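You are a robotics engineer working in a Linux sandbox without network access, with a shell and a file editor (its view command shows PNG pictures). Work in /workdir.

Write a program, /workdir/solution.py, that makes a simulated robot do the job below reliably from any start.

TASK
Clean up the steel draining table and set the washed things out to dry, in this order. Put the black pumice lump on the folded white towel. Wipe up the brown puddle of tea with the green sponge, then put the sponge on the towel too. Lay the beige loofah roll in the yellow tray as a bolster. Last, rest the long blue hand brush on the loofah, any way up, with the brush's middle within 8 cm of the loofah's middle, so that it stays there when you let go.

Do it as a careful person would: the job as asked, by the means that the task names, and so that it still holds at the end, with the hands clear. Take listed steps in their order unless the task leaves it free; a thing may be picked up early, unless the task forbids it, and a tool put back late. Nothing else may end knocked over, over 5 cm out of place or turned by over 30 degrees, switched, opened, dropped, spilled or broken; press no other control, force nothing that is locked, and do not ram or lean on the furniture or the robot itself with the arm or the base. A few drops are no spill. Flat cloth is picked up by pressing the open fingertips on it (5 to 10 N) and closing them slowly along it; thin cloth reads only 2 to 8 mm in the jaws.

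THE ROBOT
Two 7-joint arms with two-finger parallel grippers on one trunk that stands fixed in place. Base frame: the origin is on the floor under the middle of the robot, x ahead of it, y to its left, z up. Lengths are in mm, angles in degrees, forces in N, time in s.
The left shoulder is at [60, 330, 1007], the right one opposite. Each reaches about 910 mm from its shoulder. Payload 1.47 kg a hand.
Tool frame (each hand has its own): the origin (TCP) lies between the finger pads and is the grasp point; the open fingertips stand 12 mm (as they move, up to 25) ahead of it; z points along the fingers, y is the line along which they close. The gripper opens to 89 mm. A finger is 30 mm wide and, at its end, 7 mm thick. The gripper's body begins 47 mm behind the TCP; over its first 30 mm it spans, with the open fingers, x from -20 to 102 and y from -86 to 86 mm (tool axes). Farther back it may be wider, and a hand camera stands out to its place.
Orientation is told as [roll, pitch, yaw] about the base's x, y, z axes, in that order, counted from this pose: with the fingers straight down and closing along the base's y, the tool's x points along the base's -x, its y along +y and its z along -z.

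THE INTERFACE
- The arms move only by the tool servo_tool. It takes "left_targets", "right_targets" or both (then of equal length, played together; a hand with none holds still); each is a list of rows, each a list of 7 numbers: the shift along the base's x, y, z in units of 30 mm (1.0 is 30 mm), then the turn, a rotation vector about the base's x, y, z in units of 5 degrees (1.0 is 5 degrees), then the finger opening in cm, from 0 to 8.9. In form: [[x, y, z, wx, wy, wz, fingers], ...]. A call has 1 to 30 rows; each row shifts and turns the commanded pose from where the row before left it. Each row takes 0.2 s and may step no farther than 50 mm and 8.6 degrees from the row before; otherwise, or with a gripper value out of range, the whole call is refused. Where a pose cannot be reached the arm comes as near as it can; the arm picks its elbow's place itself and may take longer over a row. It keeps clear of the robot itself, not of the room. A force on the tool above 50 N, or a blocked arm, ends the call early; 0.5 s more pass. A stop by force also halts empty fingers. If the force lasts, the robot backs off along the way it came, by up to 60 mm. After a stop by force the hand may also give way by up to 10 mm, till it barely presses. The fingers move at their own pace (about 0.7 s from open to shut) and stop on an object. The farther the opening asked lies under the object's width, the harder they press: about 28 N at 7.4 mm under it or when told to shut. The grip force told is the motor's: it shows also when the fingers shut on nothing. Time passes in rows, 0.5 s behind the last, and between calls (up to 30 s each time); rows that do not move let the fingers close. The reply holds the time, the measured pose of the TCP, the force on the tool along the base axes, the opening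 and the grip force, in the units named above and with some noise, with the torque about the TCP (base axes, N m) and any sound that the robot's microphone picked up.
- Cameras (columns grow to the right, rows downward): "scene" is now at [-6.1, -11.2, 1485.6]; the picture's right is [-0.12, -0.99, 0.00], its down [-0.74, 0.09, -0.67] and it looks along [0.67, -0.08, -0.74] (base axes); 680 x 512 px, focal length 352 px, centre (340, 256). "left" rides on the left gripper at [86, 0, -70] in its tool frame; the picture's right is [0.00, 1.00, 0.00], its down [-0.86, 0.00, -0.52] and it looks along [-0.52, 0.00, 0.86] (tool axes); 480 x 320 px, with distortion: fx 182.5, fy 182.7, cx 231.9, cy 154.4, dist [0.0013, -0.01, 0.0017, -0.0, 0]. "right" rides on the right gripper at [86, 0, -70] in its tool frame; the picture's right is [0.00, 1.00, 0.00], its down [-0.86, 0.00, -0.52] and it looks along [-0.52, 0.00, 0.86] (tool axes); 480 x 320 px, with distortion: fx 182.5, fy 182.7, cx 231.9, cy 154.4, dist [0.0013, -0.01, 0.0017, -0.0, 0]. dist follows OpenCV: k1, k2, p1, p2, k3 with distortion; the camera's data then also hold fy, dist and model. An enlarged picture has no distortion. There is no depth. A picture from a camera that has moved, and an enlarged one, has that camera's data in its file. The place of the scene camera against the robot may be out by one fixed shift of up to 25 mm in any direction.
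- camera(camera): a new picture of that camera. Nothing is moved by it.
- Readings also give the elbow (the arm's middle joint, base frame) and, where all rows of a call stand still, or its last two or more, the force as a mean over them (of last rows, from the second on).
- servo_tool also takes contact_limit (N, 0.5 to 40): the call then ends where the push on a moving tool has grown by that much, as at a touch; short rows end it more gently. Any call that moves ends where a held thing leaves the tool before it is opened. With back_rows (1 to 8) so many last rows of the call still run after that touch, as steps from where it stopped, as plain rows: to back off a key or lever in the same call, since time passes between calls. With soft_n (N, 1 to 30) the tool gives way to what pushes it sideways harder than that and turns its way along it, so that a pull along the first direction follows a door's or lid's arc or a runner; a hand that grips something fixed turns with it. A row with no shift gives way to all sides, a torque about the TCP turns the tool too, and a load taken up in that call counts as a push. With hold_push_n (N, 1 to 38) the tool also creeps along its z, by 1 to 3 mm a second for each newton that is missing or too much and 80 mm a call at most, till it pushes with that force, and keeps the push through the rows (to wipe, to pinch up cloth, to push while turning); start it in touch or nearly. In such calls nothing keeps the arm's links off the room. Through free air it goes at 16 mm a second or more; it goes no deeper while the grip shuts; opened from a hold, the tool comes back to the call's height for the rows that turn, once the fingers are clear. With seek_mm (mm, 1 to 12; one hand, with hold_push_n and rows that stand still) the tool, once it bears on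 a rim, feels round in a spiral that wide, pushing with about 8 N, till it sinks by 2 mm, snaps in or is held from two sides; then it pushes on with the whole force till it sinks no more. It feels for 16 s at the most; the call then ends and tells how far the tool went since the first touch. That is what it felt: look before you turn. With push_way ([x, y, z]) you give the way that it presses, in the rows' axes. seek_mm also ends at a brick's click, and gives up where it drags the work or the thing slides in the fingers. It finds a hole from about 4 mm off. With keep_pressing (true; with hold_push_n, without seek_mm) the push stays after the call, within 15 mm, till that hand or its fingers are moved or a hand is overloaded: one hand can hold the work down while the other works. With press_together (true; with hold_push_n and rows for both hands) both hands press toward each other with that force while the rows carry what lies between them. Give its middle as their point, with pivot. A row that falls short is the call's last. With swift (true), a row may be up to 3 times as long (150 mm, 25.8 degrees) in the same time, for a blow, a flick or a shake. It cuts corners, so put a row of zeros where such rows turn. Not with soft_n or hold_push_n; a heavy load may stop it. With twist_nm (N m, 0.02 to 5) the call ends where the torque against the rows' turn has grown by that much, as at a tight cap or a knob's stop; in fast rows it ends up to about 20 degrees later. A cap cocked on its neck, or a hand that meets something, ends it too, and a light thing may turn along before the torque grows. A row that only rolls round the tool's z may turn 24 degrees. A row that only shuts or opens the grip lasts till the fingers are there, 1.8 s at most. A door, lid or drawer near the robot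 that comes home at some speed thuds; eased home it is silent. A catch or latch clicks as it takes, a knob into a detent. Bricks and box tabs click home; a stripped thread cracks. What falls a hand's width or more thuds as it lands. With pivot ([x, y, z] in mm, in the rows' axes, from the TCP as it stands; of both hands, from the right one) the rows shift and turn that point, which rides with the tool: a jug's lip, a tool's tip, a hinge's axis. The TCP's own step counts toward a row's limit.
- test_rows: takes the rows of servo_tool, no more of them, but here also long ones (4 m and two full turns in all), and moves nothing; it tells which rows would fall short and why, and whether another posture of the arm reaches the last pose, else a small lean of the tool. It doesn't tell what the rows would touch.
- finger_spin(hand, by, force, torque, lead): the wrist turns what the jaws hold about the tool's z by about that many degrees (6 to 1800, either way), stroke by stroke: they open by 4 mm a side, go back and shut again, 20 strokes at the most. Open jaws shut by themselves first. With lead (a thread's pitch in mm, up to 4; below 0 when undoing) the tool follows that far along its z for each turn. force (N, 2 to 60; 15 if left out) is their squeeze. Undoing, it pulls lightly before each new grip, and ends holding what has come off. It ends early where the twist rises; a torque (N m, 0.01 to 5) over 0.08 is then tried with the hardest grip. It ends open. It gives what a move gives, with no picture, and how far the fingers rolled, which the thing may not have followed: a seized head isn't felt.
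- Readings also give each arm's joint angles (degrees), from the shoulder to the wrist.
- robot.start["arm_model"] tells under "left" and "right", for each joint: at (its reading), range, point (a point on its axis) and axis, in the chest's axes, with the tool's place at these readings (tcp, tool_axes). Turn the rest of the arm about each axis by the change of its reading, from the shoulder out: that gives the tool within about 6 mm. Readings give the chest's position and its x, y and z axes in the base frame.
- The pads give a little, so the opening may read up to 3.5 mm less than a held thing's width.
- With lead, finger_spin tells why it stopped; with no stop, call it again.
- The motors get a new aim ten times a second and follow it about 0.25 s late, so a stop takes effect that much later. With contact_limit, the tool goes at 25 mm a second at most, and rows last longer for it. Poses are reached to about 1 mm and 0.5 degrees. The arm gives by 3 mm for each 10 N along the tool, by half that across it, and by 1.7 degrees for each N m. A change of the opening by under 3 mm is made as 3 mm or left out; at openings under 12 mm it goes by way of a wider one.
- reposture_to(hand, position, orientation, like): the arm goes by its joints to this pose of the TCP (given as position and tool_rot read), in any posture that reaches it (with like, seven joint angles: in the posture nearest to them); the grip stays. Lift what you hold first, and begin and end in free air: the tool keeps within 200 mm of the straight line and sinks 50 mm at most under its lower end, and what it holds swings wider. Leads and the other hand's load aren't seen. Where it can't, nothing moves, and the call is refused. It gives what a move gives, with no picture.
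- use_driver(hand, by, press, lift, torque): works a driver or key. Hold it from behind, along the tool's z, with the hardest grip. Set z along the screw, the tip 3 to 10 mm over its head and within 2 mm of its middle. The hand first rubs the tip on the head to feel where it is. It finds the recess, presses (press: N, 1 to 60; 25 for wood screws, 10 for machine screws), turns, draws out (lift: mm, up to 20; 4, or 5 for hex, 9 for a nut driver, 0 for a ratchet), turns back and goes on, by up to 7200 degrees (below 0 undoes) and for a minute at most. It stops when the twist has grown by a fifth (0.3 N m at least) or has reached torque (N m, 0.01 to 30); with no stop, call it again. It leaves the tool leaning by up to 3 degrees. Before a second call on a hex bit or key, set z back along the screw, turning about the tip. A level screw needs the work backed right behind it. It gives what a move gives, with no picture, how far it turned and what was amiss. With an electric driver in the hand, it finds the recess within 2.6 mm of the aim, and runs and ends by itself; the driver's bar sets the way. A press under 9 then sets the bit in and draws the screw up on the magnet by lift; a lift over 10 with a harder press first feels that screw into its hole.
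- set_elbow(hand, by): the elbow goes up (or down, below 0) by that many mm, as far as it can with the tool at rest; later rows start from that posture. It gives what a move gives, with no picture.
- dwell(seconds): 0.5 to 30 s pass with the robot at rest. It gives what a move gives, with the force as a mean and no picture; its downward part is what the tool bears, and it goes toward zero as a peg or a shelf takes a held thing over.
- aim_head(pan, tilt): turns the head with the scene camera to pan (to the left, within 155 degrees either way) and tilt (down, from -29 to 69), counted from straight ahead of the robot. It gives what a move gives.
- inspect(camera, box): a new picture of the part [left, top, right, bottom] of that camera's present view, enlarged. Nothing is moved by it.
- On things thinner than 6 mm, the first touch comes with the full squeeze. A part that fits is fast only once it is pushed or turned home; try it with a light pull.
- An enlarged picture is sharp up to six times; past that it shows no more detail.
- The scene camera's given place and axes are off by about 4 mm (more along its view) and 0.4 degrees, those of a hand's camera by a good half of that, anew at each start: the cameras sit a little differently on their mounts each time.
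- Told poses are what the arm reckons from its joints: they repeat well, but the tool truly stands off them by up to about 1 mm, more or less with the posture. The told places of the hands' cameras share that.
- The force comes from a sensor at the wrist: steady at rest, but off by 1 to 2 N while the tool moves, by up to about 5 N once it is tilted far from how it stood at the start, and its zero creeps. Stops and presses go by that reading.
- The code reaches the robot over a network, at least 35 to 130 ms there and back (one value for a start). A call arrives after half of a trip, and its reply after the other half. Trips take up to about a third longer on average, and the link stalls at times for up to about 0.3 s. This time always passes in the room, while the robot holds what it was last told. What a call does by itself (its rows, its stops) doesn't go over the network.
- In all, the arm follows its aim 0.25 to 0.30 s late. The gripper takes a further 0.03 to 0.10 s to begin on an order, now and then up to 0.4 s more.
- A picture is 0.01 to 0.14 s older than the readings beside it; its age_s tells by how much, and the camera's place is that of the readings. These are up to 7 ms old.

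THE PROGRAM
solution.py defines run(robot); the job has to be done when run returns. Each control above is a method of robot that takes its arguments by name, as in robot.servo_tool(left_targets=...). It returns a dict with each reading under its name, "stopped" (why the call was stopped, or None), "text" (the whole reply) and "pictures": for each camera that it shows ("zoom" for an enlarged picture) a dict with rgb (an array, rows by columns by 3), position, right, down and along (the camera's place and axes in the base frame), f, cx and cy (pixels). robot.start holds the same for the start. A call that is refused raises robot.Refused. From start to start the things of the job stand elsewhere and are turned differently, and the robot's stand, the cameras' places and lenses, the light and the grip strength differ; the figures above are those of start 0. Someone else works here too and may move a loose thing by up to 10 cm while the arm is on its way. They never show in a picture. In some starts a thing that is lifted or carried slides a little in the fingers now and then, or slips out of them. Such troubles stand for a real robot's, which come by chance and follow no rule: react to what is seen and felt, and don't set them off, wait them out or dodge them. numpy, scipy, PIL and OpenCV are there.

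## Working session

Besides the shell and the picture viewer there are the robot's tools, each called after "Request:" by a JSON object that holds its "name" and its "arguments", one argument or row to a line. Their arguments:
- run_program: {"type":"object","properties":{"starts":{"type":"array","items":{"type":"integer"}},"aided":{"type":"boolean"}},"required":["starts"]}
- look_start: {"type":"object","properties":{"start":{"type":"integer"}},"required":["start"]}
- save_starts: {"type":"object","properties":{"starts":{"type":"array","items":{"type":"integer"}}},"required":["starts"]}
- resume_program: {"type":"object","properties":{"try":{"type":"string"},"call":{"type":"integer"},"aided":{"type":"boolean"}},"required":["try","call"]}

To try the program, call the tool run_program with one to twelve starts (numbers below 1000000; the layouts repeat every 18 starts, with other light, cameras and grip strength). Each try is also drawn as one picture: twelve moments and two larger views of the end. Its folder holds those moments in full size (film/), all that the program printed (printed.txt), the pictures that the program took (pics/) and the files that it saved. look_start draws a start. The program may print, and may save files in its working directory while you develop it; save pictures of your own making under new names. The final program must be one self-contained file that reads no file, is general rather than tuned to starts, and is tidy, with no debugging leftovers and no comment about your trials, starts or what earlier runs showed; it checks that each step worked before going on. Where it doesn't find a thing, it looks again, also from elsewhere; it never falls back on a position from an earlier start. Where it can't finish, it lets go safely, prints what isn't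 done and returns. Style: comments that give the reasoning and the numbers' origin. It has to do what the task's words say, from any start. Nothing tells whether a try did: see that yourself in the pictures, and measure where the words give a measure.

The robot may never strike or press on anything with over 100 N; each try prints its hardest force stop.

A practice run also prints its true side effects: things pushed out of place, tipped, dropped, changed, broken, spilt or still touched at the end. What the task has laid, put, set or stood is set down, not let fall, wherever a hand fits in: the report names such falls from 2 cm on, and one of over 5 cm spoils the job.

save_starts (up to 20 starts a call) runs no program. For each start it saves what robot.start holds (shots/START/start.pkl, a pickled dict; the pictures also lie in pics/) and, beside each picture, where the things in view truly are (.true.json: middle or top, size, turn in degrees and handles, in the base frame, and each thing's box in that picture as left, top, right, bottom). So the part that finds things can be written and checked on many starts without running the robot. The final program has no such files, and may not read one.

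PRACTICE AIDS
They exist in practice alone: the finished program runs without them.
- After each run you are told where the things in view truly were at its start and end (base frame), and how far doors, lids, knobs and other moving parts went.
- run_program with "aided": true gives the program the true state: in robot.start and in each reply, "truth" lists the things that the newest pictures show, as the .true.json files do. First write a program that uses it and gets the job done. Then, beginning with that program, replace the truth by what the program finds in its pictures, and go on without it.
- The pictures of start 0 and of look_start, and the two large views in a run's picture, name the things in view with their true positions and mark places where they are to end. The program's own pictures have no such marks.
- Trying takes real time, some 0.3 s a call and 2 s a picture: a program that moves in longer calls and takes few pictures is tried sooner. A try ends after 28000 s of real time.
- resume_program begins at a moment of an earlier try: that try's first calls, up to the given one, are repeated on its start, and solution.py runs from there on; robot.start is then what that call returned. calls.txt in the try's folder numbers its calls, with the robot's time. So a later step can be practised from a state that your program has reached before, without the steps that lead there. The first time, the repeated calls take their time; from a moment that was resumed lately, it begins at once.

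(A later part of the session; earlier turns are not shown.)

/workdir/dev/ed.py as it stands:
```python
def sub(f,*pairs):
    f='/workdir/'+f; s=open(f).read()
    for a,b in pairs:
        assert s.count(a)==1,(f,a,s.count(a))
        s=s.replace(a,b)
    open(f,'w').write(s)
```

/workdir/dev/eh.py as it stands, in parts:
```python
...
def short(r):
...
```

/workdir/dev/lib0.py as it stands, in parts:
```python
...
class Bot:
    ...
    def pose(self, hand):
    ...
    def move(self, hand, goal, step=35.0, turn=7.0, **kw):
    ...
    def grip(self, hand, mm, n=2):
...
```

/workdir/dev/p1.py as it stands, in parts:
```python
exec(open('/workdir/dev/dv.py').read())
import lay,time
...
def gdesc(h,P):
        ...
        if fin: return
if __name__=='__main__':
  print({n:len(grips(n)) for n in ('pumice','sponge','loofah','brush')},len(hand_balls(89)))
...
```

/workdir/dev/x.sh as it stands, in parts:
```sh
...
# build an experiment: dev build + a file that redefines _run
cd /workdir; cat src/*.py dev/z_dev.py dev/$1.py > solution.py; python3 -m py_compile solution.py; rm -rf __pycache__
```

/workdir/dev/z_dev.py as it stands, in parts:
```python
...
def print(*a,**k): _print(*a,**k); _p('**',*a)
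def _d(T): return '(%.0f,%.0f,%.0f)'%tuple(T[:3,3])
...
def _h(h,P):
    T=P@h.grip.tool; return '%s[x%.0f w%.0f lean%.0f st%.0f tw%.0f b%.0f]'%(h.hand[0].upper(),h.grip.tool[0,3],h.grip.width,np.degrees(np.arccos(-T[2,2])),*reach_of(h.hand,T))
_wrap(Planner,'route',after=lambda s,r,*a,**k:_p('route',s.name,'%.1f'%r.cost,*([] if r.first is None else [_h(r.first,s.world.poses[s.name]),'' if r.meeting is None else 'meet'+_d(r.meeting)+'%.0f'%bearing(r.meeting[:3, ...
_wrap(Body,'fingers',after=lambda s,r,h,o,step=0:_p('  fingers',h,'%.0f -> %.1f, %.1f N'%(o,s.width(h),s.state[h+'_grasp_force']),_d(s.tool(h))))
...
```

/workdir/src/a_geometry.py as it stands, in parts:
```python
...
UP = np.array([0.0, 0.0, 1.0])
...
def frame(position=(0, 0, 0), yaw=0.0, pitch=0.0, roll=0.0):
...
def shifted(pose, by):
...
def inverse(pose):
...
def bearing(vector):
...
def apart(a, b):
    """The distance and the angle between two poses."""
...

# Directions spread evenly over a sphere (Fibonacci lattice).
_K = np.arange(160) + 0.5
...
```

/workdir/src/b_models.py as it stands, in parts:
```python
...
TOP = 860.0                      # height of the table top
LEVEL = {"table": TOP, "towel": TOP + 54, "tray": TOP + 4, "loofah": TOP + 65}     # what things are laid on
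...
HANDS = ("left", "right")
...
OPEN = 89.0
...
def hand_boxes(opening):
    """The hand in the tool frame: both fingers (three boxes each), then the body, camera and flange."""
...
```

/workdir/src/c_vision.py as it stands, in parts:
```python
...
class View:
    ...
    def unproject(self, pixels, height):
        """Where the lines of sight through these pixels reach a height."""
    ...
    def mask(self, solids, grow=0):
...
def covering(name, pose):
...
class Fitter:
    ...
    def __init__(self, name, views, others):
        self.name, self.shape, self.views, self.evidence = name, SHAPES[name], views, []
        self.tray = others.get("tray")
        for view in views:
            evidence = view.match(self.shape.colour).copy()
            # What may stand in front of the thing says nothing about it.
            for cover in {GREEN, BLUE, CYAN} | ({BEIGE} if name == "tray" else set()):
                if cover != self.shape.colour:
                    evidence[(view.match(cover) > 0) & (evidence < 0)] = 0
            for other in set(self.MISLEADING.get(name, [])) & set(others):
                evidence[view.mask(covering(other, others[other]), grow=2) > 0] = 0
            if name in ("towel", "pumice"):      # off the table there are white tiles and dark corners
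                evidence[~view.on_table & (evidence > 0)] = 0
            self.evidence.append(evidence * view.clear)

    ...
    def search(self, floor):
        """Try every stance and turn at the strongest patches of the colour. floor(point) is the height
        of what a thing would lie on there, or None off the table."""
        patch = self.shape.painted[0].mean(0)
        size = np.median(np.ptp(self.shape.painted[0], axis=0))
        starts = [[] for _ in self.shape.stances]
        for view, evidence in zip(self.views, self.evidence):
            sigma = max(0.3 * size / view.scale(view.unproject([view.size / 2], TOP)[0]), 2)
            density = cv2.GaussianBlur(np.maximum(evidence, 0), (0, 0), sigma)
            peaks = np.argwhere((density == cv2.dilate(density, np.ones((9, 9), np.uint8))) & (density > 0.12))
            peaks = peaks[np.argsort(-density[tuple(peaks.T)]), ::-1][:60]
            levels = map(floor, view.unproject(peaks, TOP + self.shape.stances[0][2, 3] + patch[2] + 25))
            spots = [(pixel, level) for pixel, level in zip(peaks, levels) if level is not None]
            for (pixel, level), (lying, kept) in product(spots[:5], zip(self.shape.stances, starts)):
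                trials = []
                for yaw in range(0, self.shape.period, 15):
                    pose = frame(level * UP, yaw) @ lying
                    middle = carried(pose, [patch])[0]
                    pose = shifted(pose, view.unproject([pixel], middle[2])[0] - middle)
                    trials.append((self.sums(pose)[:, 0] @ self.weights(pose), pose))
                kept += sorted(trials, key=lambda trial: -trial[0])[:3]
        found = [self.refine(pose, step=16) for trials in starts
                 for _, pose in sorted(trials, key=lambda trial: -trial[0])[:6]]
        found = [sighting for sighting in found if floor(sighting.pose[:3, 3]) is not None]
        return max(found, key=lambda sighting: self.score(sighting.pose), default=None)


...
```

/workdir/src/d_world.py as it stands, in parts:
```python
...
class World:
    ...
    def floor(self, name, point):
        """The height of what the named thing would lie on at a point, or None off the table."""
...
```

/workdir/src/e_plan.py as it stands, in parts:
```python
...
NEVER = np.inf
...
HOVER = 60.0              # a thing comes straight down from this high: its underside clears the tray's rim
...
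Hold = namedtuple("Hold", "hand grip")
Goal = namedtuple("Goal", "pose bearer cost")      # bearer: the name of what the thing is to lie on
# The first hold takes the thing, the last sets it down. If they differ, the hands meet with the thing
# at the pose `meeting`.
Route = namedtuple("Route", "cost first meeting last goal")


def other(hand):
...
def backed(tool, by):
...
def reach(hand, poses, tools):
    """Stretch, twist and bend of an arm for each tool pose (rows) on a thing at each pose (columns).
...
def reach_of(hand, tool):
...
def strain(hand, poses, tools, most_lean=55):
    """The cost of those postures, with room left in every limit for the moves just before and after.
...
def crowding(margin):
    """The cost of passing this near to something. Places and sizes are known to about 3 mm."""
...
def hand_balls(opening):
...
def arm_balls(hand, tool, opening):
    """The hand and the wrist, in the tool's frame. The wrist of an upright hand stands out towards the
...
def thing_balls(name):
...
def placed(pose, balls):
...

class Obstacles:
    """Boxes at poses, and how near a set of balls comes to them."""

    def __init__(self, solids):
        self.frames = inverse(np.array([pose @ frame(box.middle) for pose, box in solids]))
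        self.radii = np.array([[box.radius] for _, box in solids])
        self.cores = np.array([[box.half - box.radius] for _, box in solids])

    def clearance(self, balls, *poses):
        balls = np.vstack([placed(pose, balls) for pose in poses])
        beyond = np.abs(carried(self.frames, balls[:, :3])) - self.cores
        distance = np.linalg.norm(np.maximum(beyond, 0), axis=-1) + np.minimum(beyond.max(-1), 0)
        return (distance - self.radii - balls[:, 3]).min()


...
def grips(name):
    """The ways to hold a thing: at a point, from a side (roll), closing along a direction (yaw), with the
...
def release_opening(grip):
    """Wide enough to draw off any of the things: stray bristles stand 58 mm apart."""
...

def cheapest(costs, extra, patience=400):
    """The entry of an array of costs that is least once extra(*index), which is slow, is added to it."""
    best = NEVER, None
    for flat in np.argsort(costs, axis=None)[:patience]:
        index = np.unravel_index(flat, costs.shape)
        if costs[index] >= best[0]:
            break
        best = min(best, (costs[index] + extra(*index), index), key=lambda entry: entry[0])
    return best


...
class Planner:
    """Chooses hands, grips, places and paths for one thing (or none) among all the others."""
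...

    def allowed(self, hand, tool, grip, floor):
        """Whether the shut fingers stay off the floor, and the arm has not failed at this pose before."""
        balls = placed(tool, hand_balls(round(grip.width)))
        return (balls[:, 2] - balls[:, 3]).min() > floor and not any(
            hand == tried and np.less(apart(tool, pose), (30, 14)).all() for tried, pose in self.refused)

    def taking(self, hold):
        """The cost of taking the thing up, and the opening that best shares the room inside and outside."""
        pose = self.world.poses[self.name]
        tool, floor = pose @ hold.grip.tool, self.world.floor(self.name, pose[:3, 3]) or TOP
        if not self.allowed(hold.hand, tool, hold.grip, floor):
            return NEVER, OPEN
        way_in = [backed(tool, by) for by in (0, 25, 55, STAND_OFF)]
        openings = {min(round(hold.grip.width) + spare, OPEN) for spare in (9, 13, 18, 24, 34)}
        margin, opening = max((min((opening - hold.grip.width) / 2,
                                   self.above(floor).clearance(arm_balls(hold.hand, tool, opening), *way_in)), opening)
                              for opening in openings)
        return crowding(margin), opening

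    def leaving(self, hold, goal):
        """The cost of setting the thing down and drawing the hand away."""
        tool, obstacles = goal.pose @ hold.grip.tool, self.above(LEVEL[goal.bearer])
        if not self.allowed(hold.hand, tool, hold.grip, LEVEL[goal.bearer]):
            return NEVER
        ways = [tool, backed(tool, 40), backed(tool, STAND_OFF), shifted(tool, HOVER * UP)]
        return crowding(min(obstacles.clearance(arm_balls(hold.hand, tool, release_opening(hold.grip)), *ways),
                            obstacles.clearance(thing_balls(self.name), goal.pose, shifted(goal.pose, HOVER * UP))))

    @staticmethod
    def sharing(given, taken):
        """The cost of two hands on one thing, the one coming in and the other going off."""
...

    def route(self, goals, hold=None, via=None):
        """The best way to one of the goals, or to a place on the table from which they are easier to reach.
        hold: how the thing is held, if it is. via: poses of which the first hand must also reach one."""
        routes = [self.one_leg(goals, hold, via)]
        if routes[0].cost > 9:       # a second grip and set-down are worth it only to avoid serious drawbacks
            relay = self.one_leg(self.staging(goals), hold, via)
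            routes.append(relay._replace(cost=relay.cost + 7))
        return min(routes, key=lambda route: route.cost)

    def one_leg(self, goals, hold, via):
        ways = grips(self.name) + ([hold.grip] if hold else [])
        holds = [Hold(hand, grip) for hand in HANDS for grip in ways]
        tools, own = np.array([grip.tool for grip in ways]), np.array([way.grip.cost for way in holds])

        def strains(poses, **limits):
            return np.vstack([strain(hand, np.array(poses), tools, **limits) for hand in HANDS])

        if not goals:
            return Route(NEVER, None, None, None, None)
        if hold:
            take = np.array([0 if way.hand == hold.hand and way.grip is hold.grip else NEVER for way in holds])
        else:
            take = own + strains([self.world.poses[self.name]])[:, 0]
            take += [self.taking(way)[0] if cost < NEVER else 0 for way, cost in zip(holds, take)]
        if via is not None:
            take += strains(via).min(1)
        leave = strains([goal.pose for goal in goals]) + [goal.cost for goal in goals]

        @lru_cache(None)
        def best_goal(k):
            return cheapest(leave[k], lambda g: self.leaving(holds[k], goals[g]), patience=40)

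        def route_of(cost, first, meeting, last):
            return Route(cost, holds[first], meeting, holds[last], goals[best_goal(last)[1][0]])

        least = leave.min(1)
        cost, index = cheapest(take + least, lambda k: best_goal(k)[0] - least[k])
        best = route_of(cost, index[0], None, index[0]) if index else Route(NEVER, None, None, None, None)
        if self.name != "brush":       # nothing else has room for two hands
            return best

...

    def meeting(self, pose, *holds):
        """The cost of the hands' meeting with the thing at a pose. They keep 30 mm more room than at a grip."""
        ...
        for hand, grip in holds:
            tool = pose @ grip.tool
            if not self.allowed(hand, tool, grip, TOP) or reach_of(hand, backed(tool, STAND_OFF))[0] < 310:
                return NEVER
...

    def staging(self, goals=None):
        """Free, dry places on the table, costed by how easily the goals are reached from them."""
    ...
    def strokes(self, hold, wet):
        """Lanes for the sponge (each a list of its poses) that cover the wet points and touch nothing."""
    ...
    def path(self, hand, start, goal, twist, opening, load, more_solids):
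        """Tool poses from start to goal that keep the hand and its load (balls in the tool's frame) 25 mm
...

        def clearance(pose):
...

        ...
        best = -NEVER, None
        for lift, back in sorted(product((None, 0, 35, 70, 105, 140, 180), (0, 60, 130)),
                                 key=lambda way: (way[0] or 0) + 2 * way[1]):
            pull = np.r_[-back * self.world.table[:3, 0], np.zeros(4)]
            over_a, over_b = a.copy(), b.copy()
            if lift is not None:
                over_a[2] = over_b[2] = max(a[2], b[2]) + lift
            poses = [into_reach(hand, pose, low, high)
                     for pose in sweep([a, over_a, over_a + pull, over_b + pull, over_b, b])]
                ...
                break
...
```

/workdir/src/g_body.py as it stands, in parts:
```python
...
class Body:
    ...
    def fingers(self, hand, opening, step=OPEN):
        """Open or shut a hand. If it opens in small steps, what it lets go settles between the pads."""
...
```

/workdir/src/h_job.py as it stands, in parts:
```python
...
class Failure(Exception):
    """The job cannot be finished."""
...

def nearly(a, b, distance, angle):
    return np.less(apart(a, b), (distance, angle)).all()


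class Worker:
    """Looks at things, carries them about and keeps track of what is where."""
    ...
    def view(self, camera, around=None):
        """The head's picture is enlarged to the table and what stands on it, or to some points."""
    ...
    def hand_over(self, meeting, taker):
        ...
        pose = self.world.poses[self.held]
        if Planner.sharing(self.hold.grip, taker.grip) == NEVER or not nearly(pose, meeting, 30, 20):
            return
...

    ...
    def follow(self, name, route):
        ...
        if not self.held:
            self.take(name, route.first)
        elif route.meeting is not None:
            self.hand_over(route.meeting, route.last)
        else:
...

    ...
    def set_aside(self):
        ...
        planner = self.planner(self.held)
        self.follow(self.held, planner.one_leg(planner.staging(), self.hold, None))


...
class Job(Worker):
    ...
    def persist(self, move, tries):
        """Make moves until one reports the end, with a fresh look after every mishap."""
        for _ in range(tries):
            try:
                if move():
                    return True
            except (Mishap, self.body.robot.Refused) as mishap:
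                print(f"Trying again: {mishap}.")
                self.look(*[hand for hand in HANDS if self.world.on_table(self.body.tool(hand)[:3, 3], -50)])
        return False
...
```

View /workdir/runs/039_start10/film.png

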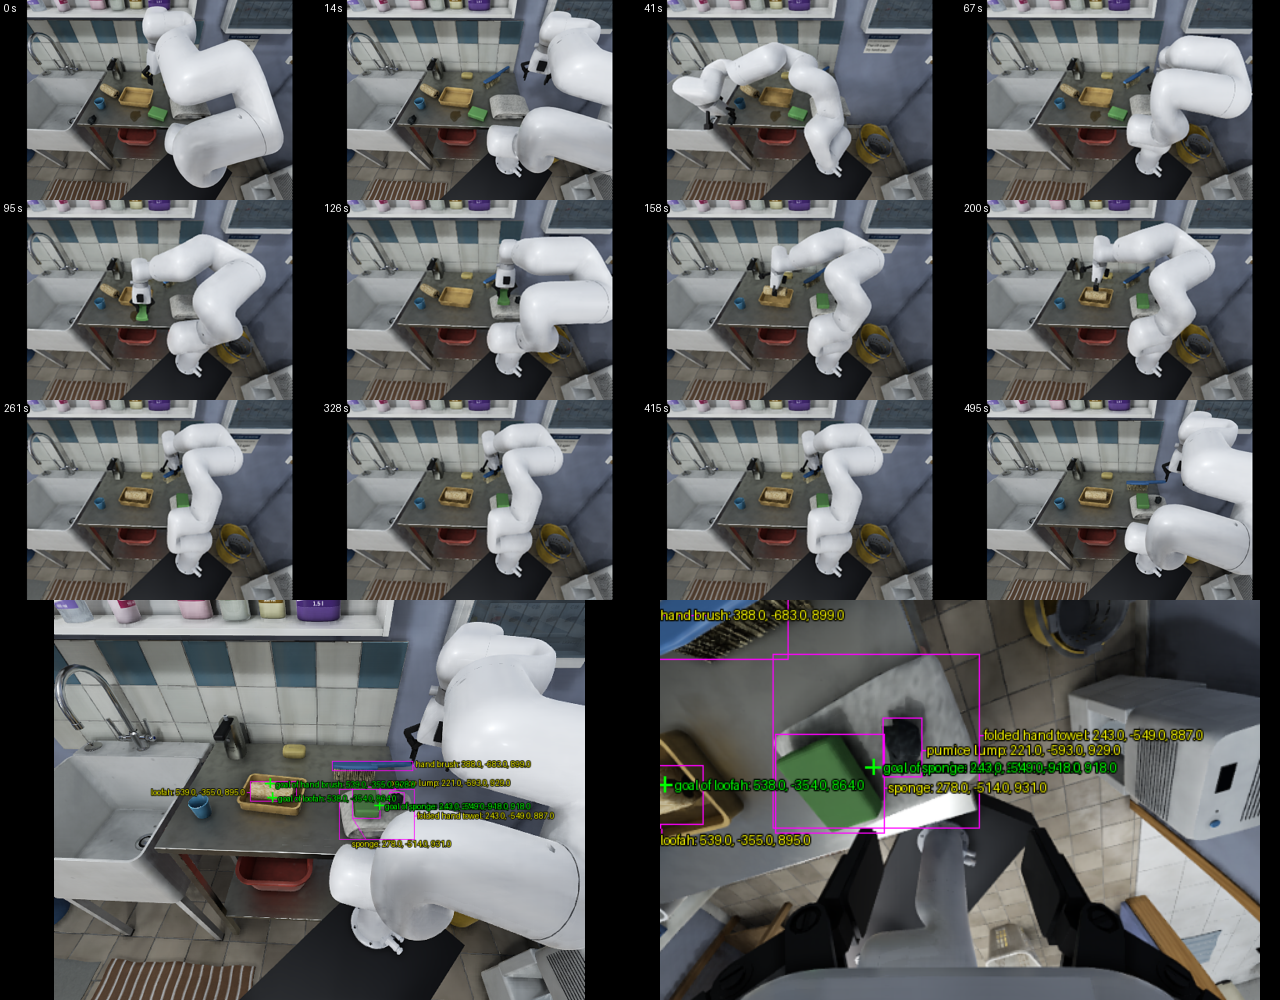

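```bash
cd /workdir && grep -n "see" runs/039_start10/trace.txt | awk 'NR<14 || NR>62' | cut -c1-200 | uniq -f3 | head -30; cat > /tmp/ed7.py <<'EOF'
import sys; sys.path.insert(0,'/workdir/dev')
from ed import sub
s=open('/workdir/src/e_plan.py').read()
a=s.index('    @staticmethod\n    def sharing'); b=s.index('    def meeting(self')
new='''    def route(self, goals, hold=None, via=None):
        """The best way to one of the goals, or to a place on the table from which they are easier to reach.
        hold: how the thing is held, if it is. via: poses of which the first hand must also reach one."""
        route = self.one_leg(goals, hold, via)
        if route.cost > 9:       # a second grip and set-down are worth it only to avoid serious drawbacks
            relay = self.one_leg(self.staging(goals), hold, via, limit=route.cost - 7)
            return relay._replace(cost=relay.cost + 7) if relay.cost < NEVER else route
        return route

    def one_leg(self, goals, hold, via=None, limit=NEVER):
        """The best way to a goal that costs less than the limit. The brush may change hands twice on the
        way, which turns it over even where only one arm reaches; nothing else has room for two hands."""
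        ways = grips(self.name) + ([hold.grip] if hold else [])
        holds = [Hold(hand, grip) for hand in HANDS for grip in ways]
        tools, own = np.array([grip.tool for grip in ways]), np.array([way.grip.cost for way in holds])
        present = np.array([bool(hold) and way.grip is hold.grip for way in holds])
        hands = np.array([way.hand for way in holds])

        def strains(poses, **limits):
            return np.vstack([strain(hand, np.array(poses), tools, **limits) for hand in HANDS])

        if not goals:
            return NO_ROUTE
        if hold:
            take = np.where(present & (hands == hold.hand), 0, NEVER)
        else:
            take = own + strains([self.world.poses[self.name]])[:, 0]
            take += [self.taking(way)[0] if cost < NEVER else 0 for way, cost in zip(holds, take)]
        if via is not None:
            take += strains(via).min(1)
        leave = strains([goal.pose for goal in goals]) + [goal.cost for goal in goals]
        passes = 2 * (self.name == "brush")
        if passes:
            meetings = self.world.table @ MEETINGS
            meet = strains(meetings, most_lean=98).astype(np.float32) + (MEETINGS[:, 2, 3] - 165) / 200
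        taking_over = np.where(present, NEVER, own + 3)
        # What each hold will cost at the least, with no, one and two more hand-overs allowed.
        least = [leave.min(1)]
        for _ in range(passes):
            by_other = {other(hand): (taking_over + least[-1])[hands == hand].min() for hand in HANDS}
            least.append(np.minimum(least[0], [by_other[hand] for hand in hands]))

        @lru_cache(None)
        def set_down(k):
            return cheapest(leave[k], lambda g, _: self.leaving(holds[k], goals[g]), patience=40)

        @lru_cache(None)
        def best_meeting(k, j):
            shared = sharing(holds[k].grip, holds[j].grip)
            return (NEVER, None) if shared == NEVER else cheapest(
                meet[k] + meet[j] + shared, lambda m, _: self.meeting(meetings[m], holds[k], holds[j]), patience=30)

        def onward(k, passes, limit):
            """The cost from a hold to the goal, if under the limit, and the hold to change to, if any."""
            def beyond_least(j, room):
                met = best_meeting(k, j)[0]
                return met + onward(j, passes - 1, room - met + least[passes - 1][j])[0] - least[passes - 1][j] \\
                    if met < room else NEVER

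            direct = set_down(k)[0]
            if passes:
                cost, j = cheapest(np.where(hands != hands[k], taking_over + least[passes - 1], NEVER),
                                   beyond_least, min(limit, direct))
                if j is not None:
                    return cost, j
            return direct, None

        # Fewer hand-overs are tried first: the limit that they set cuts the longer search short.
        best = NO_ROUTE
        for n in range(passes + 1):
            cost, k = cheapest(take + least[n], lambda k, room: onward(k, n, room + least[n][k])[0] - least[n][k], limit)
            if k is not None:
                j = onward(k, n, cost - take[k] + 0.01)[1]
                limit, best = cost - 1, Route(cost, holds[k], *(
                    (None, None, goals[set_down(k)[1]]) if j is None else (meetings[best_meeting(k, j)[1]], holds[j], None)))
        return best

'''
s=s[:a]+new+s[b:]
open('/workdir/src/e_plan.py','w').write(s)
sub('src/e_plan.py',
('''# The first hold takes the thing, the last sets it down. If they differ, the hands meet with the thing
# at the pose `meeting`.
Route = namedtuple("Route", "cost first meeting last goal")
''','''# How to hold the thing, and what comes next: it goes to the goal, or to a meeting with a taker.
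Route = namedtuple("Route", "cost hold meeting taker goal")
NO_ROUTE = Route(NEVER, None, None, None, None)

# Poses of the brush for a hand-over, in the table's frame: over the table and low, so that it would not
# fall far if it slipped.
MEETINGS = np.array([frame(spot, yaw, 0, roll) for spot in product((-150, -80, -10), range(-200, 201, 80), (165, 205, 245))
                     for yaw in range(0, 360, 15) for roll in range(0, 360, 30)])
'''),
('''def cheapest(costs, extra, patience=400):
    """The entry of an array of costs that is least once extra(*index), which is slow, is added to it."""
    best = NEVER, None
    for flat in np.argsort(costs, axis=None)[:patience]:
        index = np.unravel_index(flat, costs.shape)
        if costs[index] >= best[0]:
            break
        best = min(best, (costs[index] + extra(*index), index), key=lambda entry: entry[0])
    return best
''','''# A hand in its own frame, also drawn back by 40 mm.
PARTING_HAND = Obstacles([(frame(-by * UP), box) for by in (0, 40) for box in hand_boxes(OPEN - 20)])


def sharing(given, taken):
    """The cost of two hands on one thing, the one coming in and the other going off."""
    tool = inverse(given.tool) @ taken.tool
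    margin = PARTING_HAND.clearance(hand_balls(OPEN - 20), tool, backed(tool, 40))
    return crowding(margin + 3) if margin > 3 else NEVER     # the hands know each other's place to 2 mm


def cheapest(costs, extra, limit=NEVER, patience=400):
    """The least cost under a limit, and its index, once extra(index, room) is added to each. That is slow,
    so it is asked for as few as possible, and told how much room there is for it."""
    best = None
    for index in np.argsort(costs)[:patience]:
        if costs[index] >= limit:
            break
        total = costs[index] + extra(index, limit - costs[index])
        if total < limit:
            limit, best = total, index
    return (NEVER if best is None else limit), best
'''),
('''    def allowed(self, hand, tool, grip, floor):
        """Whether the shut fingers stay off the floor, and the arm has not failed at this pose before."""
        balls = placed(tool, hand_balls(round(grip.width)))
        return (balls[:, 2] - balls[:, 3]).min() > floor and not any(
            hand == tried and np.less(apart(tool, pose), (30, 14)).all() for tried, pose in self.refused)
''','''    def failed(self, hand, tool):
        return any(hand == tried and nearly(tool, pose, 30, 14) for tried, pose in self.refused)
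'''),
('''        if not self.allowed(hold.hand, tool, hold.grip, floor):
''','''        if self.failed(hold.hand, tool) or lowest(tool, hold.grip) < floor:
'''),
('''        """The cost of setting the thing down and drawing the hand away."""
''','''        """The cost of setting the thing down and drawing the hand away. If it has slid up in the hand, the
        fingertips touch down first, and it falls the last few millimetres."""
'''),
('''        if not self.allowed(hold.hand, tool, hold.grip, LEVEL[goal.bearer]):
            return NEVER
''','''        fall = max(LEVEL[goal.bearer] - lowest(tool, hold.grip), 0)
        if self.failed(hold.hand, tool) or fall > 15:
            return NEVER
'''),
('''        return crowding(min(obstacles.clearance(arm_balls(hold.hand, tool, release_opening(hold.grip)), *ways),
                            obstacles.clearance(thing_balls(self.name), goal.pose, shifted(goal.pose, HOVER * UP))))
''','''        margin = min(obstacles.clearance(arm_balls(hold.hand, tool, release_opening(hold.grip)), *ways),
                     obstacles.clearance(thing_balls(self.name), goal.pose, shifted(goal.pose, HOVER * UP)))
        return crowding(margin) + min(2 * fall, 5)
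'''),
('''if not self.allowed(hand, tool, grip, TOP) or reach_of''','''if self.failed(hand, tool) or reach_of'''),
('''class Obstacles:''','''def lowest(tool, grip):
    """The height of the lowest point of the shut fingers."""
    balls = placed(tool, hand_balls(round(grip.width)))
    return (balls[:, 2] - balls[:, 3]).min()


class Obstacles:'''),
('''        for lift, back in sorted(product((None, 0, 35, 70, 105, 140, 180), (0, 60, 130)),
                                 key=lambda way: (way[0] or 0) + 2 * way[1]):
            pull = np.r_[-back * self.world.table[:3, 0], np.zeros(4)]
            over_a, over_b = a.copy(), b.copy()
            if lift is not None:
                over_a[2] = over_b[2] = max(a[2], b[2]) + lift
''','''        for lift, back, level in sorted(product((0, 35, 70, 105, 140, 180), (0, 60, 130, 200), (False, True)),
                                        key=lambda way: way[0] + 2 * way[1] + way[2] * abs(a[2] - b[2]) / 2):
            pull = np.r_[-back * self.world.table[:3, 0], np.zeros(4)]      # away from the wall and the shelf
            over_a, over_b = a.copy(), b.copy()
            over_a[2], over_b[2] = np.maximum([a[2], b[2]], level * max(a[2], b[2])) + lift
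'''))
sub('src/a_geometry.py',('''# Directions spread''','''def nearly(a, b, distance, angle):
    return np.less(apart(a, b), (distance, angle)).all()


# Directions spread'''))
sub('src/h_job.py',('''def nearly(a, b, distance, angle):
    return np.less(apart(a, b), (distance, angle)).all()


''',''),('Planner.sharing(','sharing('),('route.first','route.hold'),('route.last','route.taker'),('self.hold, None))','self.hold))'))
sub('dev/z_dev.py',("""*([] if r.first is None else [_h(r.first,s.world.poses[s.name]),'' if r.meeting is None else 'meet'+_d(r.meeting)+'%.0f'%bearing(r.meeting[:3,0]),_h(r.last,r.goal.pose),_d(r.goal.pose)])""",
"""*([] if r.hold is None else [_h(r.hold,s.world.poses[s.name])]+([r.goal.bearer,_h(r.hold,r.goal.pose),_d(r.goal.pose)] if r.goal else ['meet'+_d(r.meeting)+'%.0f'%bearing(r.meeting[:3,0]),_h(r.hold,r.meeting),_h(r.taker,r.meeting)]))"""))
s=open('/workdir/dev/p1.py').read(); a=s.index('def go('); b=s.index("if __name__")
s=s[:a]+'''def ppath(w,name,h,a,b):
    load=placed(inverse(h.grip.tool),thing_balls(name))
    p=Planner(w,name).path(h.hand,a,b,reach_of(h.hand,a)[1],h.grip.width,load,[])
    return 'NOPATH' if p is None else 'p%d/%d'%(len(p),max(q[2,3] for q in p))
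def go(w,name,goals,via=None):
    hold=None
    for leg in range(9):
        t=time.time(); P=Planner(w,name); G=goals(); r=P.route(G,hold,via=via); t=' %.1fs'%(time.time()-t)
        if r.cost==NEVER: print('   ',name,'NO ROUTE',t); return
        if not hold:
            print('   ',name,'%.1f'%r.cost,gdesc(r.hold,w.poses[name]),'take%.1f/%d'%P.taking(r.hold),t,end=' | '); hold=r.hold
            at=shifted(w.poses[name]@hold.grip.tool,50*UP)
            if via is not None:
                L=P.strokes(hold,w.wet); print('lanes',[len(l) for l in L],end=' | '); w.wet=w.wet[:0]; via=None
        elif r.meeting is not None:
            print(ppath(w,name,hold,at,r.meeting@hold.grip.tool),'MEET %.1f %s yaw%.0f %s %s'%(r.cost,r.meeting[:3,3].round(),bearing(r.meeting[:3,0]),gdesc(hold,r.meeting),gdesc(r.taker,r.meeting)),t,end=' | ')
            hold=r.taker._replace(grip=r.taker.grip._replace(cost=r.taker.grip.cost)); w.poses[name]=r.meeting; at=r.meeting@hold.grip.tool
        else:
            print(ppath(w,name,hold,at,shifted(r.goal.pose@hold.grip.tool,HOVER*UP)),r.goal.bearer,gdesc(hold,r.goal.pose),'leave%.1f'%P.leaving(hold,r.goal),r.goal.pose[:3,3].round(),t)
            w.poses[name]=r.goal.pose; hold=None
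            if r.goal.bearer!='table': return
'''+s[b:]
open('/workdir/dev/p1.py','w').write(s)
EOF
python3 /tmp/ed7.py && (timeout 500 python3 dev/p1.py 10 > /tmp/pa.txt 2>&1 & timeout 500 python3 dev/p1.py 2 14 > /tmp/pb.txt 2>&1; wait; cat /tmp/pa.txt /tmp/pb.txt)
```

```text
1:[  8  14.2]   see 1 spo(-8,-14,0|-1) cup(634,-156,888)47 bru(-5,-16,0|1) tra(-9,-9,0|-0) soa(-4,-15,0|4) dis(831,-381,938)-43 tow(-4,-12,0|1) loo(-6,-14,-0|2) pum(-3,-16,0|0)
2:[ 11  20.1]   see 3 spo cup bru tra soa(5,-5,0|2) dis tow(6,-1,0|2) loo pum
3:[ 13  26.7]   see 1 spo cup bru tra soa(5,-5,0|-2) dis tow(5,-2,0|2) loo pum(7,-4,0|0)
6:[ 17  36.0]   see 2 spo cup bru? tra soa(5,-7,0|21) dis? tow?(5,-2,0|2) loo(7,-2,-0|2) pum(5,-4,0|0)
10:[ 26  56.4]   see 2 spo cup bru tra soa(5,-5,0|-1) dis tow?(5,-2,0|2) loo pum#(-3,6,1|0)
13:[ 33  69.2]   see 2 spo cup bru tra soa(5,-5,0|-1) dis tow?(5,-2,0|2) loo pum->[221, -593, 929]
14:[ 35  72.8]   see 1 spo cup bru tra soa(5,-5,0|-1) dis tow(5,-2,0|2) loo pum?
16:[ 38  78.3]   see 2 spo cup bru? tra soa?(5,-5,0|-1) dis tow(5,-2,0|2) loo pum?
19:[ 45  88.8]   see 2 spo#(-1,-0,8|0) cup bru? tra soa?(5,-5,0|-1) dis tow(5,-2,0|2) loo pum?
22:[ 57 120.9]   see 1 spo#(-1,1,8|1) cup bru? tra soa(5,-5,0|-1) dis tow(5,-2,0|2) loo pum?
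25:[ 61 123.6]   see 2 spo#(-1,1,7|1) cup bru tra soa(5,-5,0|-1) dis tow(5,-2,0|2) loo pum?
28:[ 68 135.1]   see 2 spo->[278, -514, 931] cup bru? tra soa(5,-5,0|-2) dis tow?(5,-2,0|2) loo pum
30:[ 71 141.7]   see 2 spo? cup bru? tra soa(5,-5,0|-2) dis? tow?(5,-2,0|2) loo pum?
182:[188 225.7]   see 2 spo? cup bru#(-0,-2,1|0) tra soa dis tow?(5,-2,0|2) loo pum?
196:[199 475.1]   see 2 spo? cup bru#(-1,-1,6|0) tra soa dis tow?(5,-2,0|2) loo pum?
199:[206 488.1]   see 2 spo cup bru->[388, -683, 899] tra soa dis tow?(5,-2,0|2) loo pum(63,-32,-55|0)
{'pumice': 42, 'sponge': 24, 'loofah': 344, 'brush': 194} 181
10
    pumice 1.5 R[x0 w46 lean15 st529 tw81 b104] take0.0/80  0.4s | p36/1002 towel R[x0 w46 lean15 st347 tw-6 b131] leave0.0 [ 212. -586.  928.]  0.0s
    sponge 3.0 R[x2 w66 lean15 st300 tw31 b123] take0.0/89  0.0s | lanes [12, 6] | p20/1004 towel R[x2 w66 lean15 st336 tw-4 b132] leave0.0 [ 274. -512.  930.]  0.0s
    loofah 0.3 R[x-2 w61 lean12 st543 tw4 b90] take0.0/89  0.7s | p11/961 tray R[x-2 w61 lean12 st386 tw45 b99] leave0.0 [ 538. -354.  894.]  0.0s
    brush 10.5 R[x53 w36 lean22 st441 tw-58 b95] take0.0/70  16.0s | p45/1140 MEET 9.9 [ 573. -191. 1105.] yaw-165 R[x53 w36 lean90 st394 tw-12 b100] L[x1 w36 lean90 st520 tw11 b63]  5.1s | p38/1105 MEET 3.8 [ 517. -248. 1025.] yaw60 L[x1 w36 lean90 st496 tw-2 b52] R[x72 w36 lean90 st373 tw2 b91]  1.3s | p20/1025 loofah R[x72 w36 lean20 st542 tw39 b123] leave0.0 [ 513. -374.  954.]  1.3s
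{'pumice': 42, 'sponge': 24, 'loofah': 344, 'brush': 194} 181
2
    pumice 4.3 R[x-8 w46 lean22 st566 tw42 b84] take2.6/59  0.3s | p22/1003 towel R[x-8 w46 lean22 st487 tw7 b85] leave0.0 [ 696. -289.  928.]  0.0s
    sponge 1.2 R[x-3 w66 lean22 st364 tw51 b92] take0.0/89  0.2s | lanes [12, 12] | p21/1005 towel R[x-3 w66 lean22 st576 tw-1 b83] leave0.0 [ 786. -323.  930.]  0.0s
    loofah 0.9 L[x4 w61 lean22 st485 tw10 b81] take0.0/89  0.9s | p10/963 tray L[x4 w61 lean22 st572 tw23 b81] leave0.0 [713.  18. 894.]  0.0s
    brush 9.5 R[x39 w36 lean42 st577 tw-20 b59] take0.0/70  3.9s | p21/1105 MEET 7.2 [ 680.   90. 1105.] yaw15 R[x39 w36 lean90 st540 tw-14 b45] L[x-0 w36 lean90 st426 tw16 b50]  1.4s | p23/1105 loofah L[x-0 w36 lean17 st579 tw23 b91] leave0.0 [681.  21. 954.]  1.2s
14
    pumice 1.7 R[x2 w46 lean22 st561 tw36 b82] take0.0/80  0.3s | p21/1003 towel R[x2 w46 lean22 st468 tw2 b86] leave0.0 [ 666. -243.  928.]  0.0s
    sponge 0.8 R[x-3 w66 lean22 st380 tw46 b89] take0.0/89  0.2s | lanes [12, 12] | p21/1005 towel R[x-3 w66 lean22 st560 tw-8 b84] leave0.0 [ 762. -241.  930.]  0.0s
    loofah 6.3 L[x6 w61 lean43 st452 tw3 b66] take0.6/89  0.8s | p23/970 tray L[x6 w61 lean32 st566 tw-69 b89] leave0.0 [701.  80. 894.]  0.0s
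    brush 10.4 R[x-2 w36 lean32 st579 tw-34 b74] take0.0/70  4.2s | p20/1105 MEET 6.8 [ 610.  140. 1105.] yaw15 R[x-2 w36 lean90 st479 tw-14 b50] L[x43 w36 lean90 st391 tw15 b57]  1.6s | p34/1105 loofah L[x43 w36 lean17 st611 tw-62 b98] leave0.0 [697. 112. 954.]  1.1s
```

```bash
cd /workdir && cat > /tmp/ed8.py <<'EOF'
import sys; sys.path.insert(0,'/workdir/dev')
from ed import sub
sub('src/c_vision.py',
('''            levels = map(floor, view.unproject(peaks, TOP + self.shape.stances[0][2, 3] + patch[2] + 25))
            spots = [(pixel, level) for pixel, level in zip(peaks, levels) if level is not None]
''','''            spots = [(pixel, level) for pixel in peaks for level in [level_at(view, pixel)] if level]
'''),
('''        starts = [[] for _ in self.shape.stances]
''','''        starts = [[] for _ in self.shape.stances]

        def level_at(view, pixel):
            """The first of the surfaces that the line of sight comes down on."""
            height = self.shape.stances[0][2, 3] + patch[2]
            return next((level for level in (LEVEL["towel"], LEVEL["tray"], TOP)
                         if floor(view.unproject([pixel], level + height)[0]) == level), None)

'''),
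('''                evidence[~view.on_table & (evidence > 0)] = 0
''','''                beyond = ~view.on_table
                if "towel" in others:
                    beyond &= view.mask(covering("towel", shifted(others["towel"], 30 * UP))) == 0
                evidence[beyond & (evidence > 0)] = 0
'''))
sub('src/h_job.py',
('''        for _ in range(tries):
            try:
                if move():
                    return True
            except (Mishap, self.body.robot.Refused) as mishap:
                print(f"Trying again: {mishap}.")
''','''        mishaps = []
        for _ in range(tries):
            try:
                if move():
                    return True
            except (Mishap, self.body.robot.Refused) as mishap:
                mishaps.append(str(mishap))
                if mishaps.count(str(mishap)) > 10:
                    raise Failure(f"again and again {mishap}") from None
                print(f"Trying again: {mishap}.")
'''))
EOF
python3 /tmp/ed8.py && python3 dev/t14.py 039_start10 8 72 | sed -E 's/ (soa|dis|cup)[^ ]*//g'; python3 dev/t14.py 039_start10 190 272 | sed -E 's/ (soa|dis|cup)[^ ]*//g'; ./build.sh
```

```text
13 1 spo bru tra tow(6,-3,0|-0) loo pum(6,-5,0|163) 0.9s
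16 2 spo bru? tra tow?(6,-3,0|-0) loo pum!(5,-6,0|-180) 1.6s
25 2 spo bru tra tow?(6,-3,0|-0) loo pum#!(-3,6,1|-176) 1.5s
32 2 spo bru tra tow?(6,-3,0|-0) loo pum!(0,-4,-1|171) 1.4s
35 1 spo bru tra tow(6,-3,0|-0) loo pum?!(0,-4,-1|171) 0.8s
37 2 spo! bru? tra tow(6,-3,0|-0) loo pum?!(0,-4,-1|171) 0.9s
44 2 spo#!(-1,-0,8|0) bru? tra tow(6,-3,0|-0) loo pum?!(0,-4,-1|171) 0.7s
57 1 spo#!(-1,1,8|1) bru? tra tow(6,-3,0|-0) loo pum?!(0,-4,-1|171) 0.5s
60 2 spo#!(-1,1,7|1) bru tra tow(6,-3,0|-0) loo pum!(-2,4,-1|180) 1.1s
67 2 spo! bru? tra tow?(6,-3,0|-0) loo pum!(-4,3,-1|-177) 1.4s
70 2 spo?! bru? tra tow?(6,-3,0|-0) loo! pum?!(-4,3,-1|-177) 1.4s
191 2 spo? bru# tra tow?(5,-2,0|2) loo pum?(-3,-2,-1|-179) 0.8s
193 2 spo? bru# tra tow?(5,-2,0|2) loo pum?(-3,-2,-1|-179) 0.8s
195 2 spo? bru# tra tow?(5,-2,0|2) loo pum?(-3,-2,-1|-179) 0.8s
198 2 spo? bru#(-1,-1,6|0) tra tow?(5,-2,0|2) loo pum!(-7,3,-1|176) 0.9s
205 2 spo! bru! tra tow?(5,-2,0|2) loo pum!(-6,2,-1|-177) 1.9s
1803 solution.py
```

Request:
{"name": "run_program", "arguments": {
  "starts": [2,10,14],
  "aided": true
}}

```text
start 2: the program ran to its end; ended at 260 s after 126 calls; force stops 0; side effects: none; picture: runs/040_start2/film.png
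truly, at the start (base frame, mm): pumice lump middle [560.0, 173.0, 874.0], turned 102.0 degrees; folded hand towel middle [741.0, -306.0, 887.0], turned -21.0 degrees; sponge middle [500.0, -120.0, 876.0]; loofah middle [685.0, 183.0, 891.0], turned 175.0 degrees; pocket finds tray inside top [713.0, 18.0, 864.0], turned -5.0 degrees; hand brush middle [788.0, -129.0, 899.0], turned 1.0 degrees; dosing cup middle [563.0, 250.0, 888.0], turned 180.0 degrees
truly, at the end (base frame, mm): pumice lump middle [711.0, -289.0, 929.0], turned 14.0 degrees; folded hand towel middle [741.0, -306.0, 887.0], turned -21.0 degrees; sponge middle [792.0, -324.0, 931.0]; loofah middle [711.0, 15.0, 895.0], turned 174.0 degrees; hand brush middle [695.0, 14.0, 954.0], turned -5.0 degrees; dosing cup middle [563.0, 250.0, 888.0], turned 180.0 degrees
truly, parts that move: sensor soap dispenser power button slides from 0 (shut) to 3 (open) mm: -0 at the start, -0 to -0 on the way, -0 at the end; sensor soap dispenser pump rod slides from 0 (shut) to 13 (open) mm: -0 at the start, -0 to -0 on the way, -0 at the end
All done.
cpu 44 s, sim 260 s, 126 calls

start 10: the program ran to its end; ended at 408 s after 249 calls; force stops 0; side effects: hand brush is still touched; picture: runs/040_start10/film.png
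truly, at the start (base frame, mm): pumice lump middle [569.0, -54.0, 874.0], turned 132.0 degrees; folded hand towel middle [243.0, -549.0, 887.0], turned -130.0 degrees; sponge middle [340.0, -368.0, 876.0]; loofah middle [713.0, -245.0, 891.0], turned 11.0 degrees; pocket finds tray inside top [538.0, -354.0, 864.0], turned -141.0 degrees; hand brush middle [497.0, -713.0, 899.0], turned 90.0 degrees; pocket finds tray middle [538.0, -354.0, 880.0], turned -141.0 degrees; laundry soap middle [689.0, -562.0, 878.0], turned -135.0 degrees; dosing cup middle [640.0, -145.0, 888.0], turned 135.0 degrees
truly, at the end (base frame, mm): pumice lump middle [220.0, -593.0, 929.0], turned -62.0 degrees; folded hand towel middle [243.0, -549.0, 887.0], turned -130.0 degrees; sponge middle [279.0, -514.0, 931.0]; loofah middle [536.0, -354.0, 895.0], turned 38.0 degrees; pocket finds tray inside top [538.0, -354.0, 864.0], turned -141.0 degrees; hand brush middle [467.0, -185.0, 1090.0], turned 94.0 degrees; dosing cup middle [640.0, -145.0, 888.0], turned 135.0 degrees; pocket finds tray middle [538.0, -354.0, 880.0], turned -141.0 degrees; sensor soap dispenser power button middle [828.0, -361.0, 955.0], slid to -0.0 (shut 0.0, open 3.0)
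truly, parts that move: sensor soap dispenser power button slides from 0 (shut) to 3 (open) mm: -0 at the start, -0 to -0 on the way, -0 at the end; sensor soap dispenser pump rod slides from 0 (shut) to 13 (open) mm: -0 at the start, -0 to -0 on the way, -0 at the end; cold tap turns from 0 (shut) to 85 (open) degrees: -0 at the start, -0 to -0 on the way, -0 at the end
Trying again: the right arm fell short.
Trying again: it found no way there; nothing moved.
Trying again: it found no way there; nothing moved.
Trying again: it found no way there; nothing moved.
Trying again: it found no way there; nothing moved.
Trying again: it found no way there; nothing moved.
Trying again: it found no way there; nothing moved.
Trying again: it found no way there; nothing moved.
Trying again: it found no way there; nothing moved.
Trying again: it found no way there; nothing moved.
Trying again: it found no way there; nothing moved.
Giving up: again and again it found no way there; nothing moved.
Trying again: it found no way there; nothing moved.
Trying again: it found no way there; nothing moved.
Trying again: it found no way there; nothing moved.
Trying again: it found no way there; nothing moved.
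Trying again: it found no way there; nothing moved.
Trying again: it found no way there; nothing moved.
Trying again: it found no way there; nothing moved.
Trying again: it found no way there; nothing moved.
Not done: rest the brush on the loofah.
cpu 120 s, sim 407 s, 230 calls

start 14: the program ran to its end; ended at 274 s after 129 calls; force stops 0; side effects: none; picture: runs/040_start14/film.png
truly, at the start (base frame, mm): pumice lump middle [470.0, 243.0, 874.0], turned -74.0 degrees; folded hand towel middle [714.0, -242.0, 887.0], turned 1.0 degrees; sponge middle [500.0, -70.0, 876.0]; loofah middle [711.0, 230.0, 891.0], turned 180.0 degrees; pocket finds tray inside top [701.0, 80.0, 864.0], turned -90.0 degrees; hand brush middle [777.0, -93.0, 899.0], turned -9.0 degrees; dosing cup middle [557.0, 300.0, 888.0], turned 180.0 degrees; pocket finds tray middle [701.0, 80.0, 880.0], turned -90.0 degrees
truly, at the end (base frame, mm): pumice lump middle [664.0, -239.0, 929.0], turned -160.0 degrees; folded hand towel middle [714.0, -242.0, 887.0], turned 1.0 degrees; sponge middle [762.0, -240.0, 931.0]; loofah middle [703.0, 85.0, 895.0], turned 98.0 degrees; pocket finds tray inside top [701.0, 80.0, 864.0], turned -90.0 degrees; hand brush middle [698.0, 124.0, 951.0], turned -81.0 degrees; dosing cup middle [557.0, 300.0, 888.0], turned 180.0 degrees
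truly, parts that move: sensor soap dispenser pump rod slides from 0 (shut) to 13 (open) mm: -0 at the start, -0 to -0 on the way, -0 at the end; sensor soap dispenser power button slides from 0 (shut) to 3 (open) mm: -0 at the start, -0 to -0 on the way, -0 at the end; cold tap turns from 0 (shut) to 85 (open) degrees: -0 at the start, -0 to -0 on the way, -0 at the end
All done.
cpu 46 s, sim 274 s, 129 calls
```

```bash
cd /workdir && for s in 2 14; do echo "== $s"; awk '/route brush/{f=1} f' runs/040_start$s/trace.txt | sed -E 's/ (soa|dis|cup)[^ ]*//g' | tail -14 | cut -c1-200; done; echo == 10; awk '/route brush/{f=1} f' runs/040_start10/trace.txt | sed -E 's/ (soa|dis|cup)[^ ]*//g' | head -26 | cut -c1-230
```

```text
== 2
[101 214.1]   fingers left 26 -> 36.0, 27.5 N (679,99,1105)
[102 215.9]   fingers right 69 -> 68.5, 0.0 N (724,84,1107)
[106 224.4] route brush 0.7 L[x-0 w36 lean90 st427 tw15 b50] loofah L[x-0 w36 lean17 st581 tw23 b91] (680,16,954)
[111 233.2]   see 2 spo bru#(-4,-0,5|-0) tra? tow(7,-1,0|1) loo? pum(-4,-7,-1|0)
[114 237.1]   slid 20.7 mm 0.0 deg
[114 237.1]   see 2 spo(15,-7,-1|0) bru#(-13,-0,24|-0) tra tow(7,-1,0|1) loo pum(-4,-7,-1|0)
[114 237.1]   gauge along -1.1 lateral 3.2 yaw 0.8
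[117 240.3]   see 2 spo(16,-6,-1|-1) bru#(-13,-0,23|0) tra tow(7,-1,0|1) loo pum(-4,-7,-1|0)
[119 245.4]   touch gap 22.7
[120 249.0]   fingers left 76 -> 75.6, 0.0 N (689,15,963)
[123 251.5]   see 2 spo(16,-6,-1|-1) bru->[695, 14, 954] tra tow(7,-1,0|1) loo? pum(-4,-7,-1|0)
[126 260.1]   see 1 spo(15,-7,-1|-1) bru tra tow(7,-1,0|1) loo? pum(-4,-7,-1|0)
[126 260.1] ** All done.
[126 260.1] ** cpu 44 s, sim 260 s, 126 calls
== 14
[103 222.6]   fingers left 26 -> 36.0, 27.1 N (671,163,1106)
[104 224.0]   fingers right 69 -> 68.4, 0.1 N (616,123,1106)
[108 232.8] route brush 2.4 L[x43 w36 lean90 st410 tw14 b58] loofah L[x43 w36 lean17 st609 tw-62 b98] (696,114,954)
[113 242.5]   slid 12.8 mm 5.6 deg
[113 242.5]   see 2 spo bru#(-0,-2,3|0) tra tow loo? pum
[116 246.8]   see 2 spo bru#(0,-1,1|-0) tra tow loo pum
[116 246.8]   gauge along 0.2 lateral -2.2 yaw 1.4
[119 249.8]   see 2 spo bru#(0,-2,2|-0) tra tow loo pum
[122 258.1]   touch gap 3.0
[123 262.9]   fingers left 76 -> 75.7, 0.1 N (708,62,956)
[126 265.5]   see 2 spo bru(6,-7,3|2)->[698, 124, 951] tra tow loo pum
[129 274.2]   see 1 spo bru(6,-7,3|2) tra tow loo pum
[129 274.2] ** All done.
[129 274.2] ** cpu 46 s, sim 274 s, 129 calls
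== 10
[ 93 184.4] route brush 10.5 R[x53 w36 lean22 st443 tw-57 b94] meet(576,-195,1105)-165 R[x53 w36 lean90 st398 tw-12 b101] L[x1 w36 lean90 st523 tw11 b62]
[ 97 207.7]   see 2 spo bru tra tow? loo pum?
[ 98 211.1]   fingers right 70 -> 70.3, 0.1 N (497,-627,1011)
[101 217.3]   fingers right 26 -> 36.1, 21.5 N (496,-663,919)
[102 219.5] route brush 9.9 R[x53 w36 lean22 st442 tw-57 b94] meet(576,-195,1105)-165 R[x53 w36 lean90 st398 tw-12 b101] L[x1 w36 lean90 st523 tw11 b62]
[110 243.5]   see 1 spo? bru#(4,-5,0|2) tra tow? loo pum?
[113 250.3]   fingers left 26 -> 36.1, 22.1 N (573,-191,1106)
[114 251.6]   fingers right 69 -> 68.4, 0.1 N (530,-229,1106)
[118 263.9] route brush 3.8 L[x1 w36 lean90 st525 tw11 b63] meet(519,-252,1025)60 L[x1 w36 lean90 st500 tw-2 b52] R[x72 w36 lean90 st372 tw2 b90]
[130 291.6] ** Trying again: the right arm fell short.
[131 291.6]   see 1 spo? bru#(3,-5,0|-2) tra? tow? loo? pum?
[131 291.6] route brush 3.8 L[x1 w36 lean90 st500 tw-3 b52] meet(576,-195,1025)60 L[x1 w36 lean61 st514 tw-47 b61] R[x72 w36 lean61 st480 tw22 b96]
[140 309.9] ** Trying again: it found no way there; nothing moved.
[143 309.9]   see 3 spo bru#(2,-6,-1|-1) tra tow? loo pum
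[143 309.9] route brush 3.8 L[x1 w36 lean59 st510 tw-15 b68] meet(576,-195,1025)60 L[x1 w36 lean61 st514 tw-47 b61] R[x72 w36 lean61 st480 tw22 b96]
[145 314.9] ** Trying again: it found no way there; nothing moved.
[148 314.9]   see 3 spo bru#(3,-5,-1|-1) tra tow? loo pum
[148 314.9] route brush 3.8 L[x1 w36 lean58 st509 tw-15 b69] meet(576,-195,1025)60 L[x1 w36 lean61 st514 tw-47 b61] R[x72 w36 lean61 st480 tw22 b96]
[150 319.7] ** Trying again: it found no way there; nothing moved.
[153 319.7]   see 3 spo bru#(3,-5,-0|-1) tra tow? loo pum
[153 319.7] route brush 3.8 L[x1 w36 lean56 st508 tw-15 b70] meet(576,-195,1025)60 L[x1 w36 lean61 st514 tw-47 b61] R[x72 w36 lean61 st480 tw22 b96]
[155 324.4] ** Trying again: it found no way there; nothing moved.
[158 324.4]   see 3 spo bru#(4,-5,0|-1) tra tow? loo pum
[158 324.4] route brush 3.8 L[x1 w36 lean55 st508 tw-14 b71] meet(576,-195,1025)60 L[x1 w36 lean61 st514 tw-47 b61] R[x72 w36 lean61 st480 tw22 b96]
[160 329.1] ** Trying again: it found no way there; nothing moved.
[163 329.1]   see 3 spo bru#(3,-6,-0|-1) tra tow? loo pum
```

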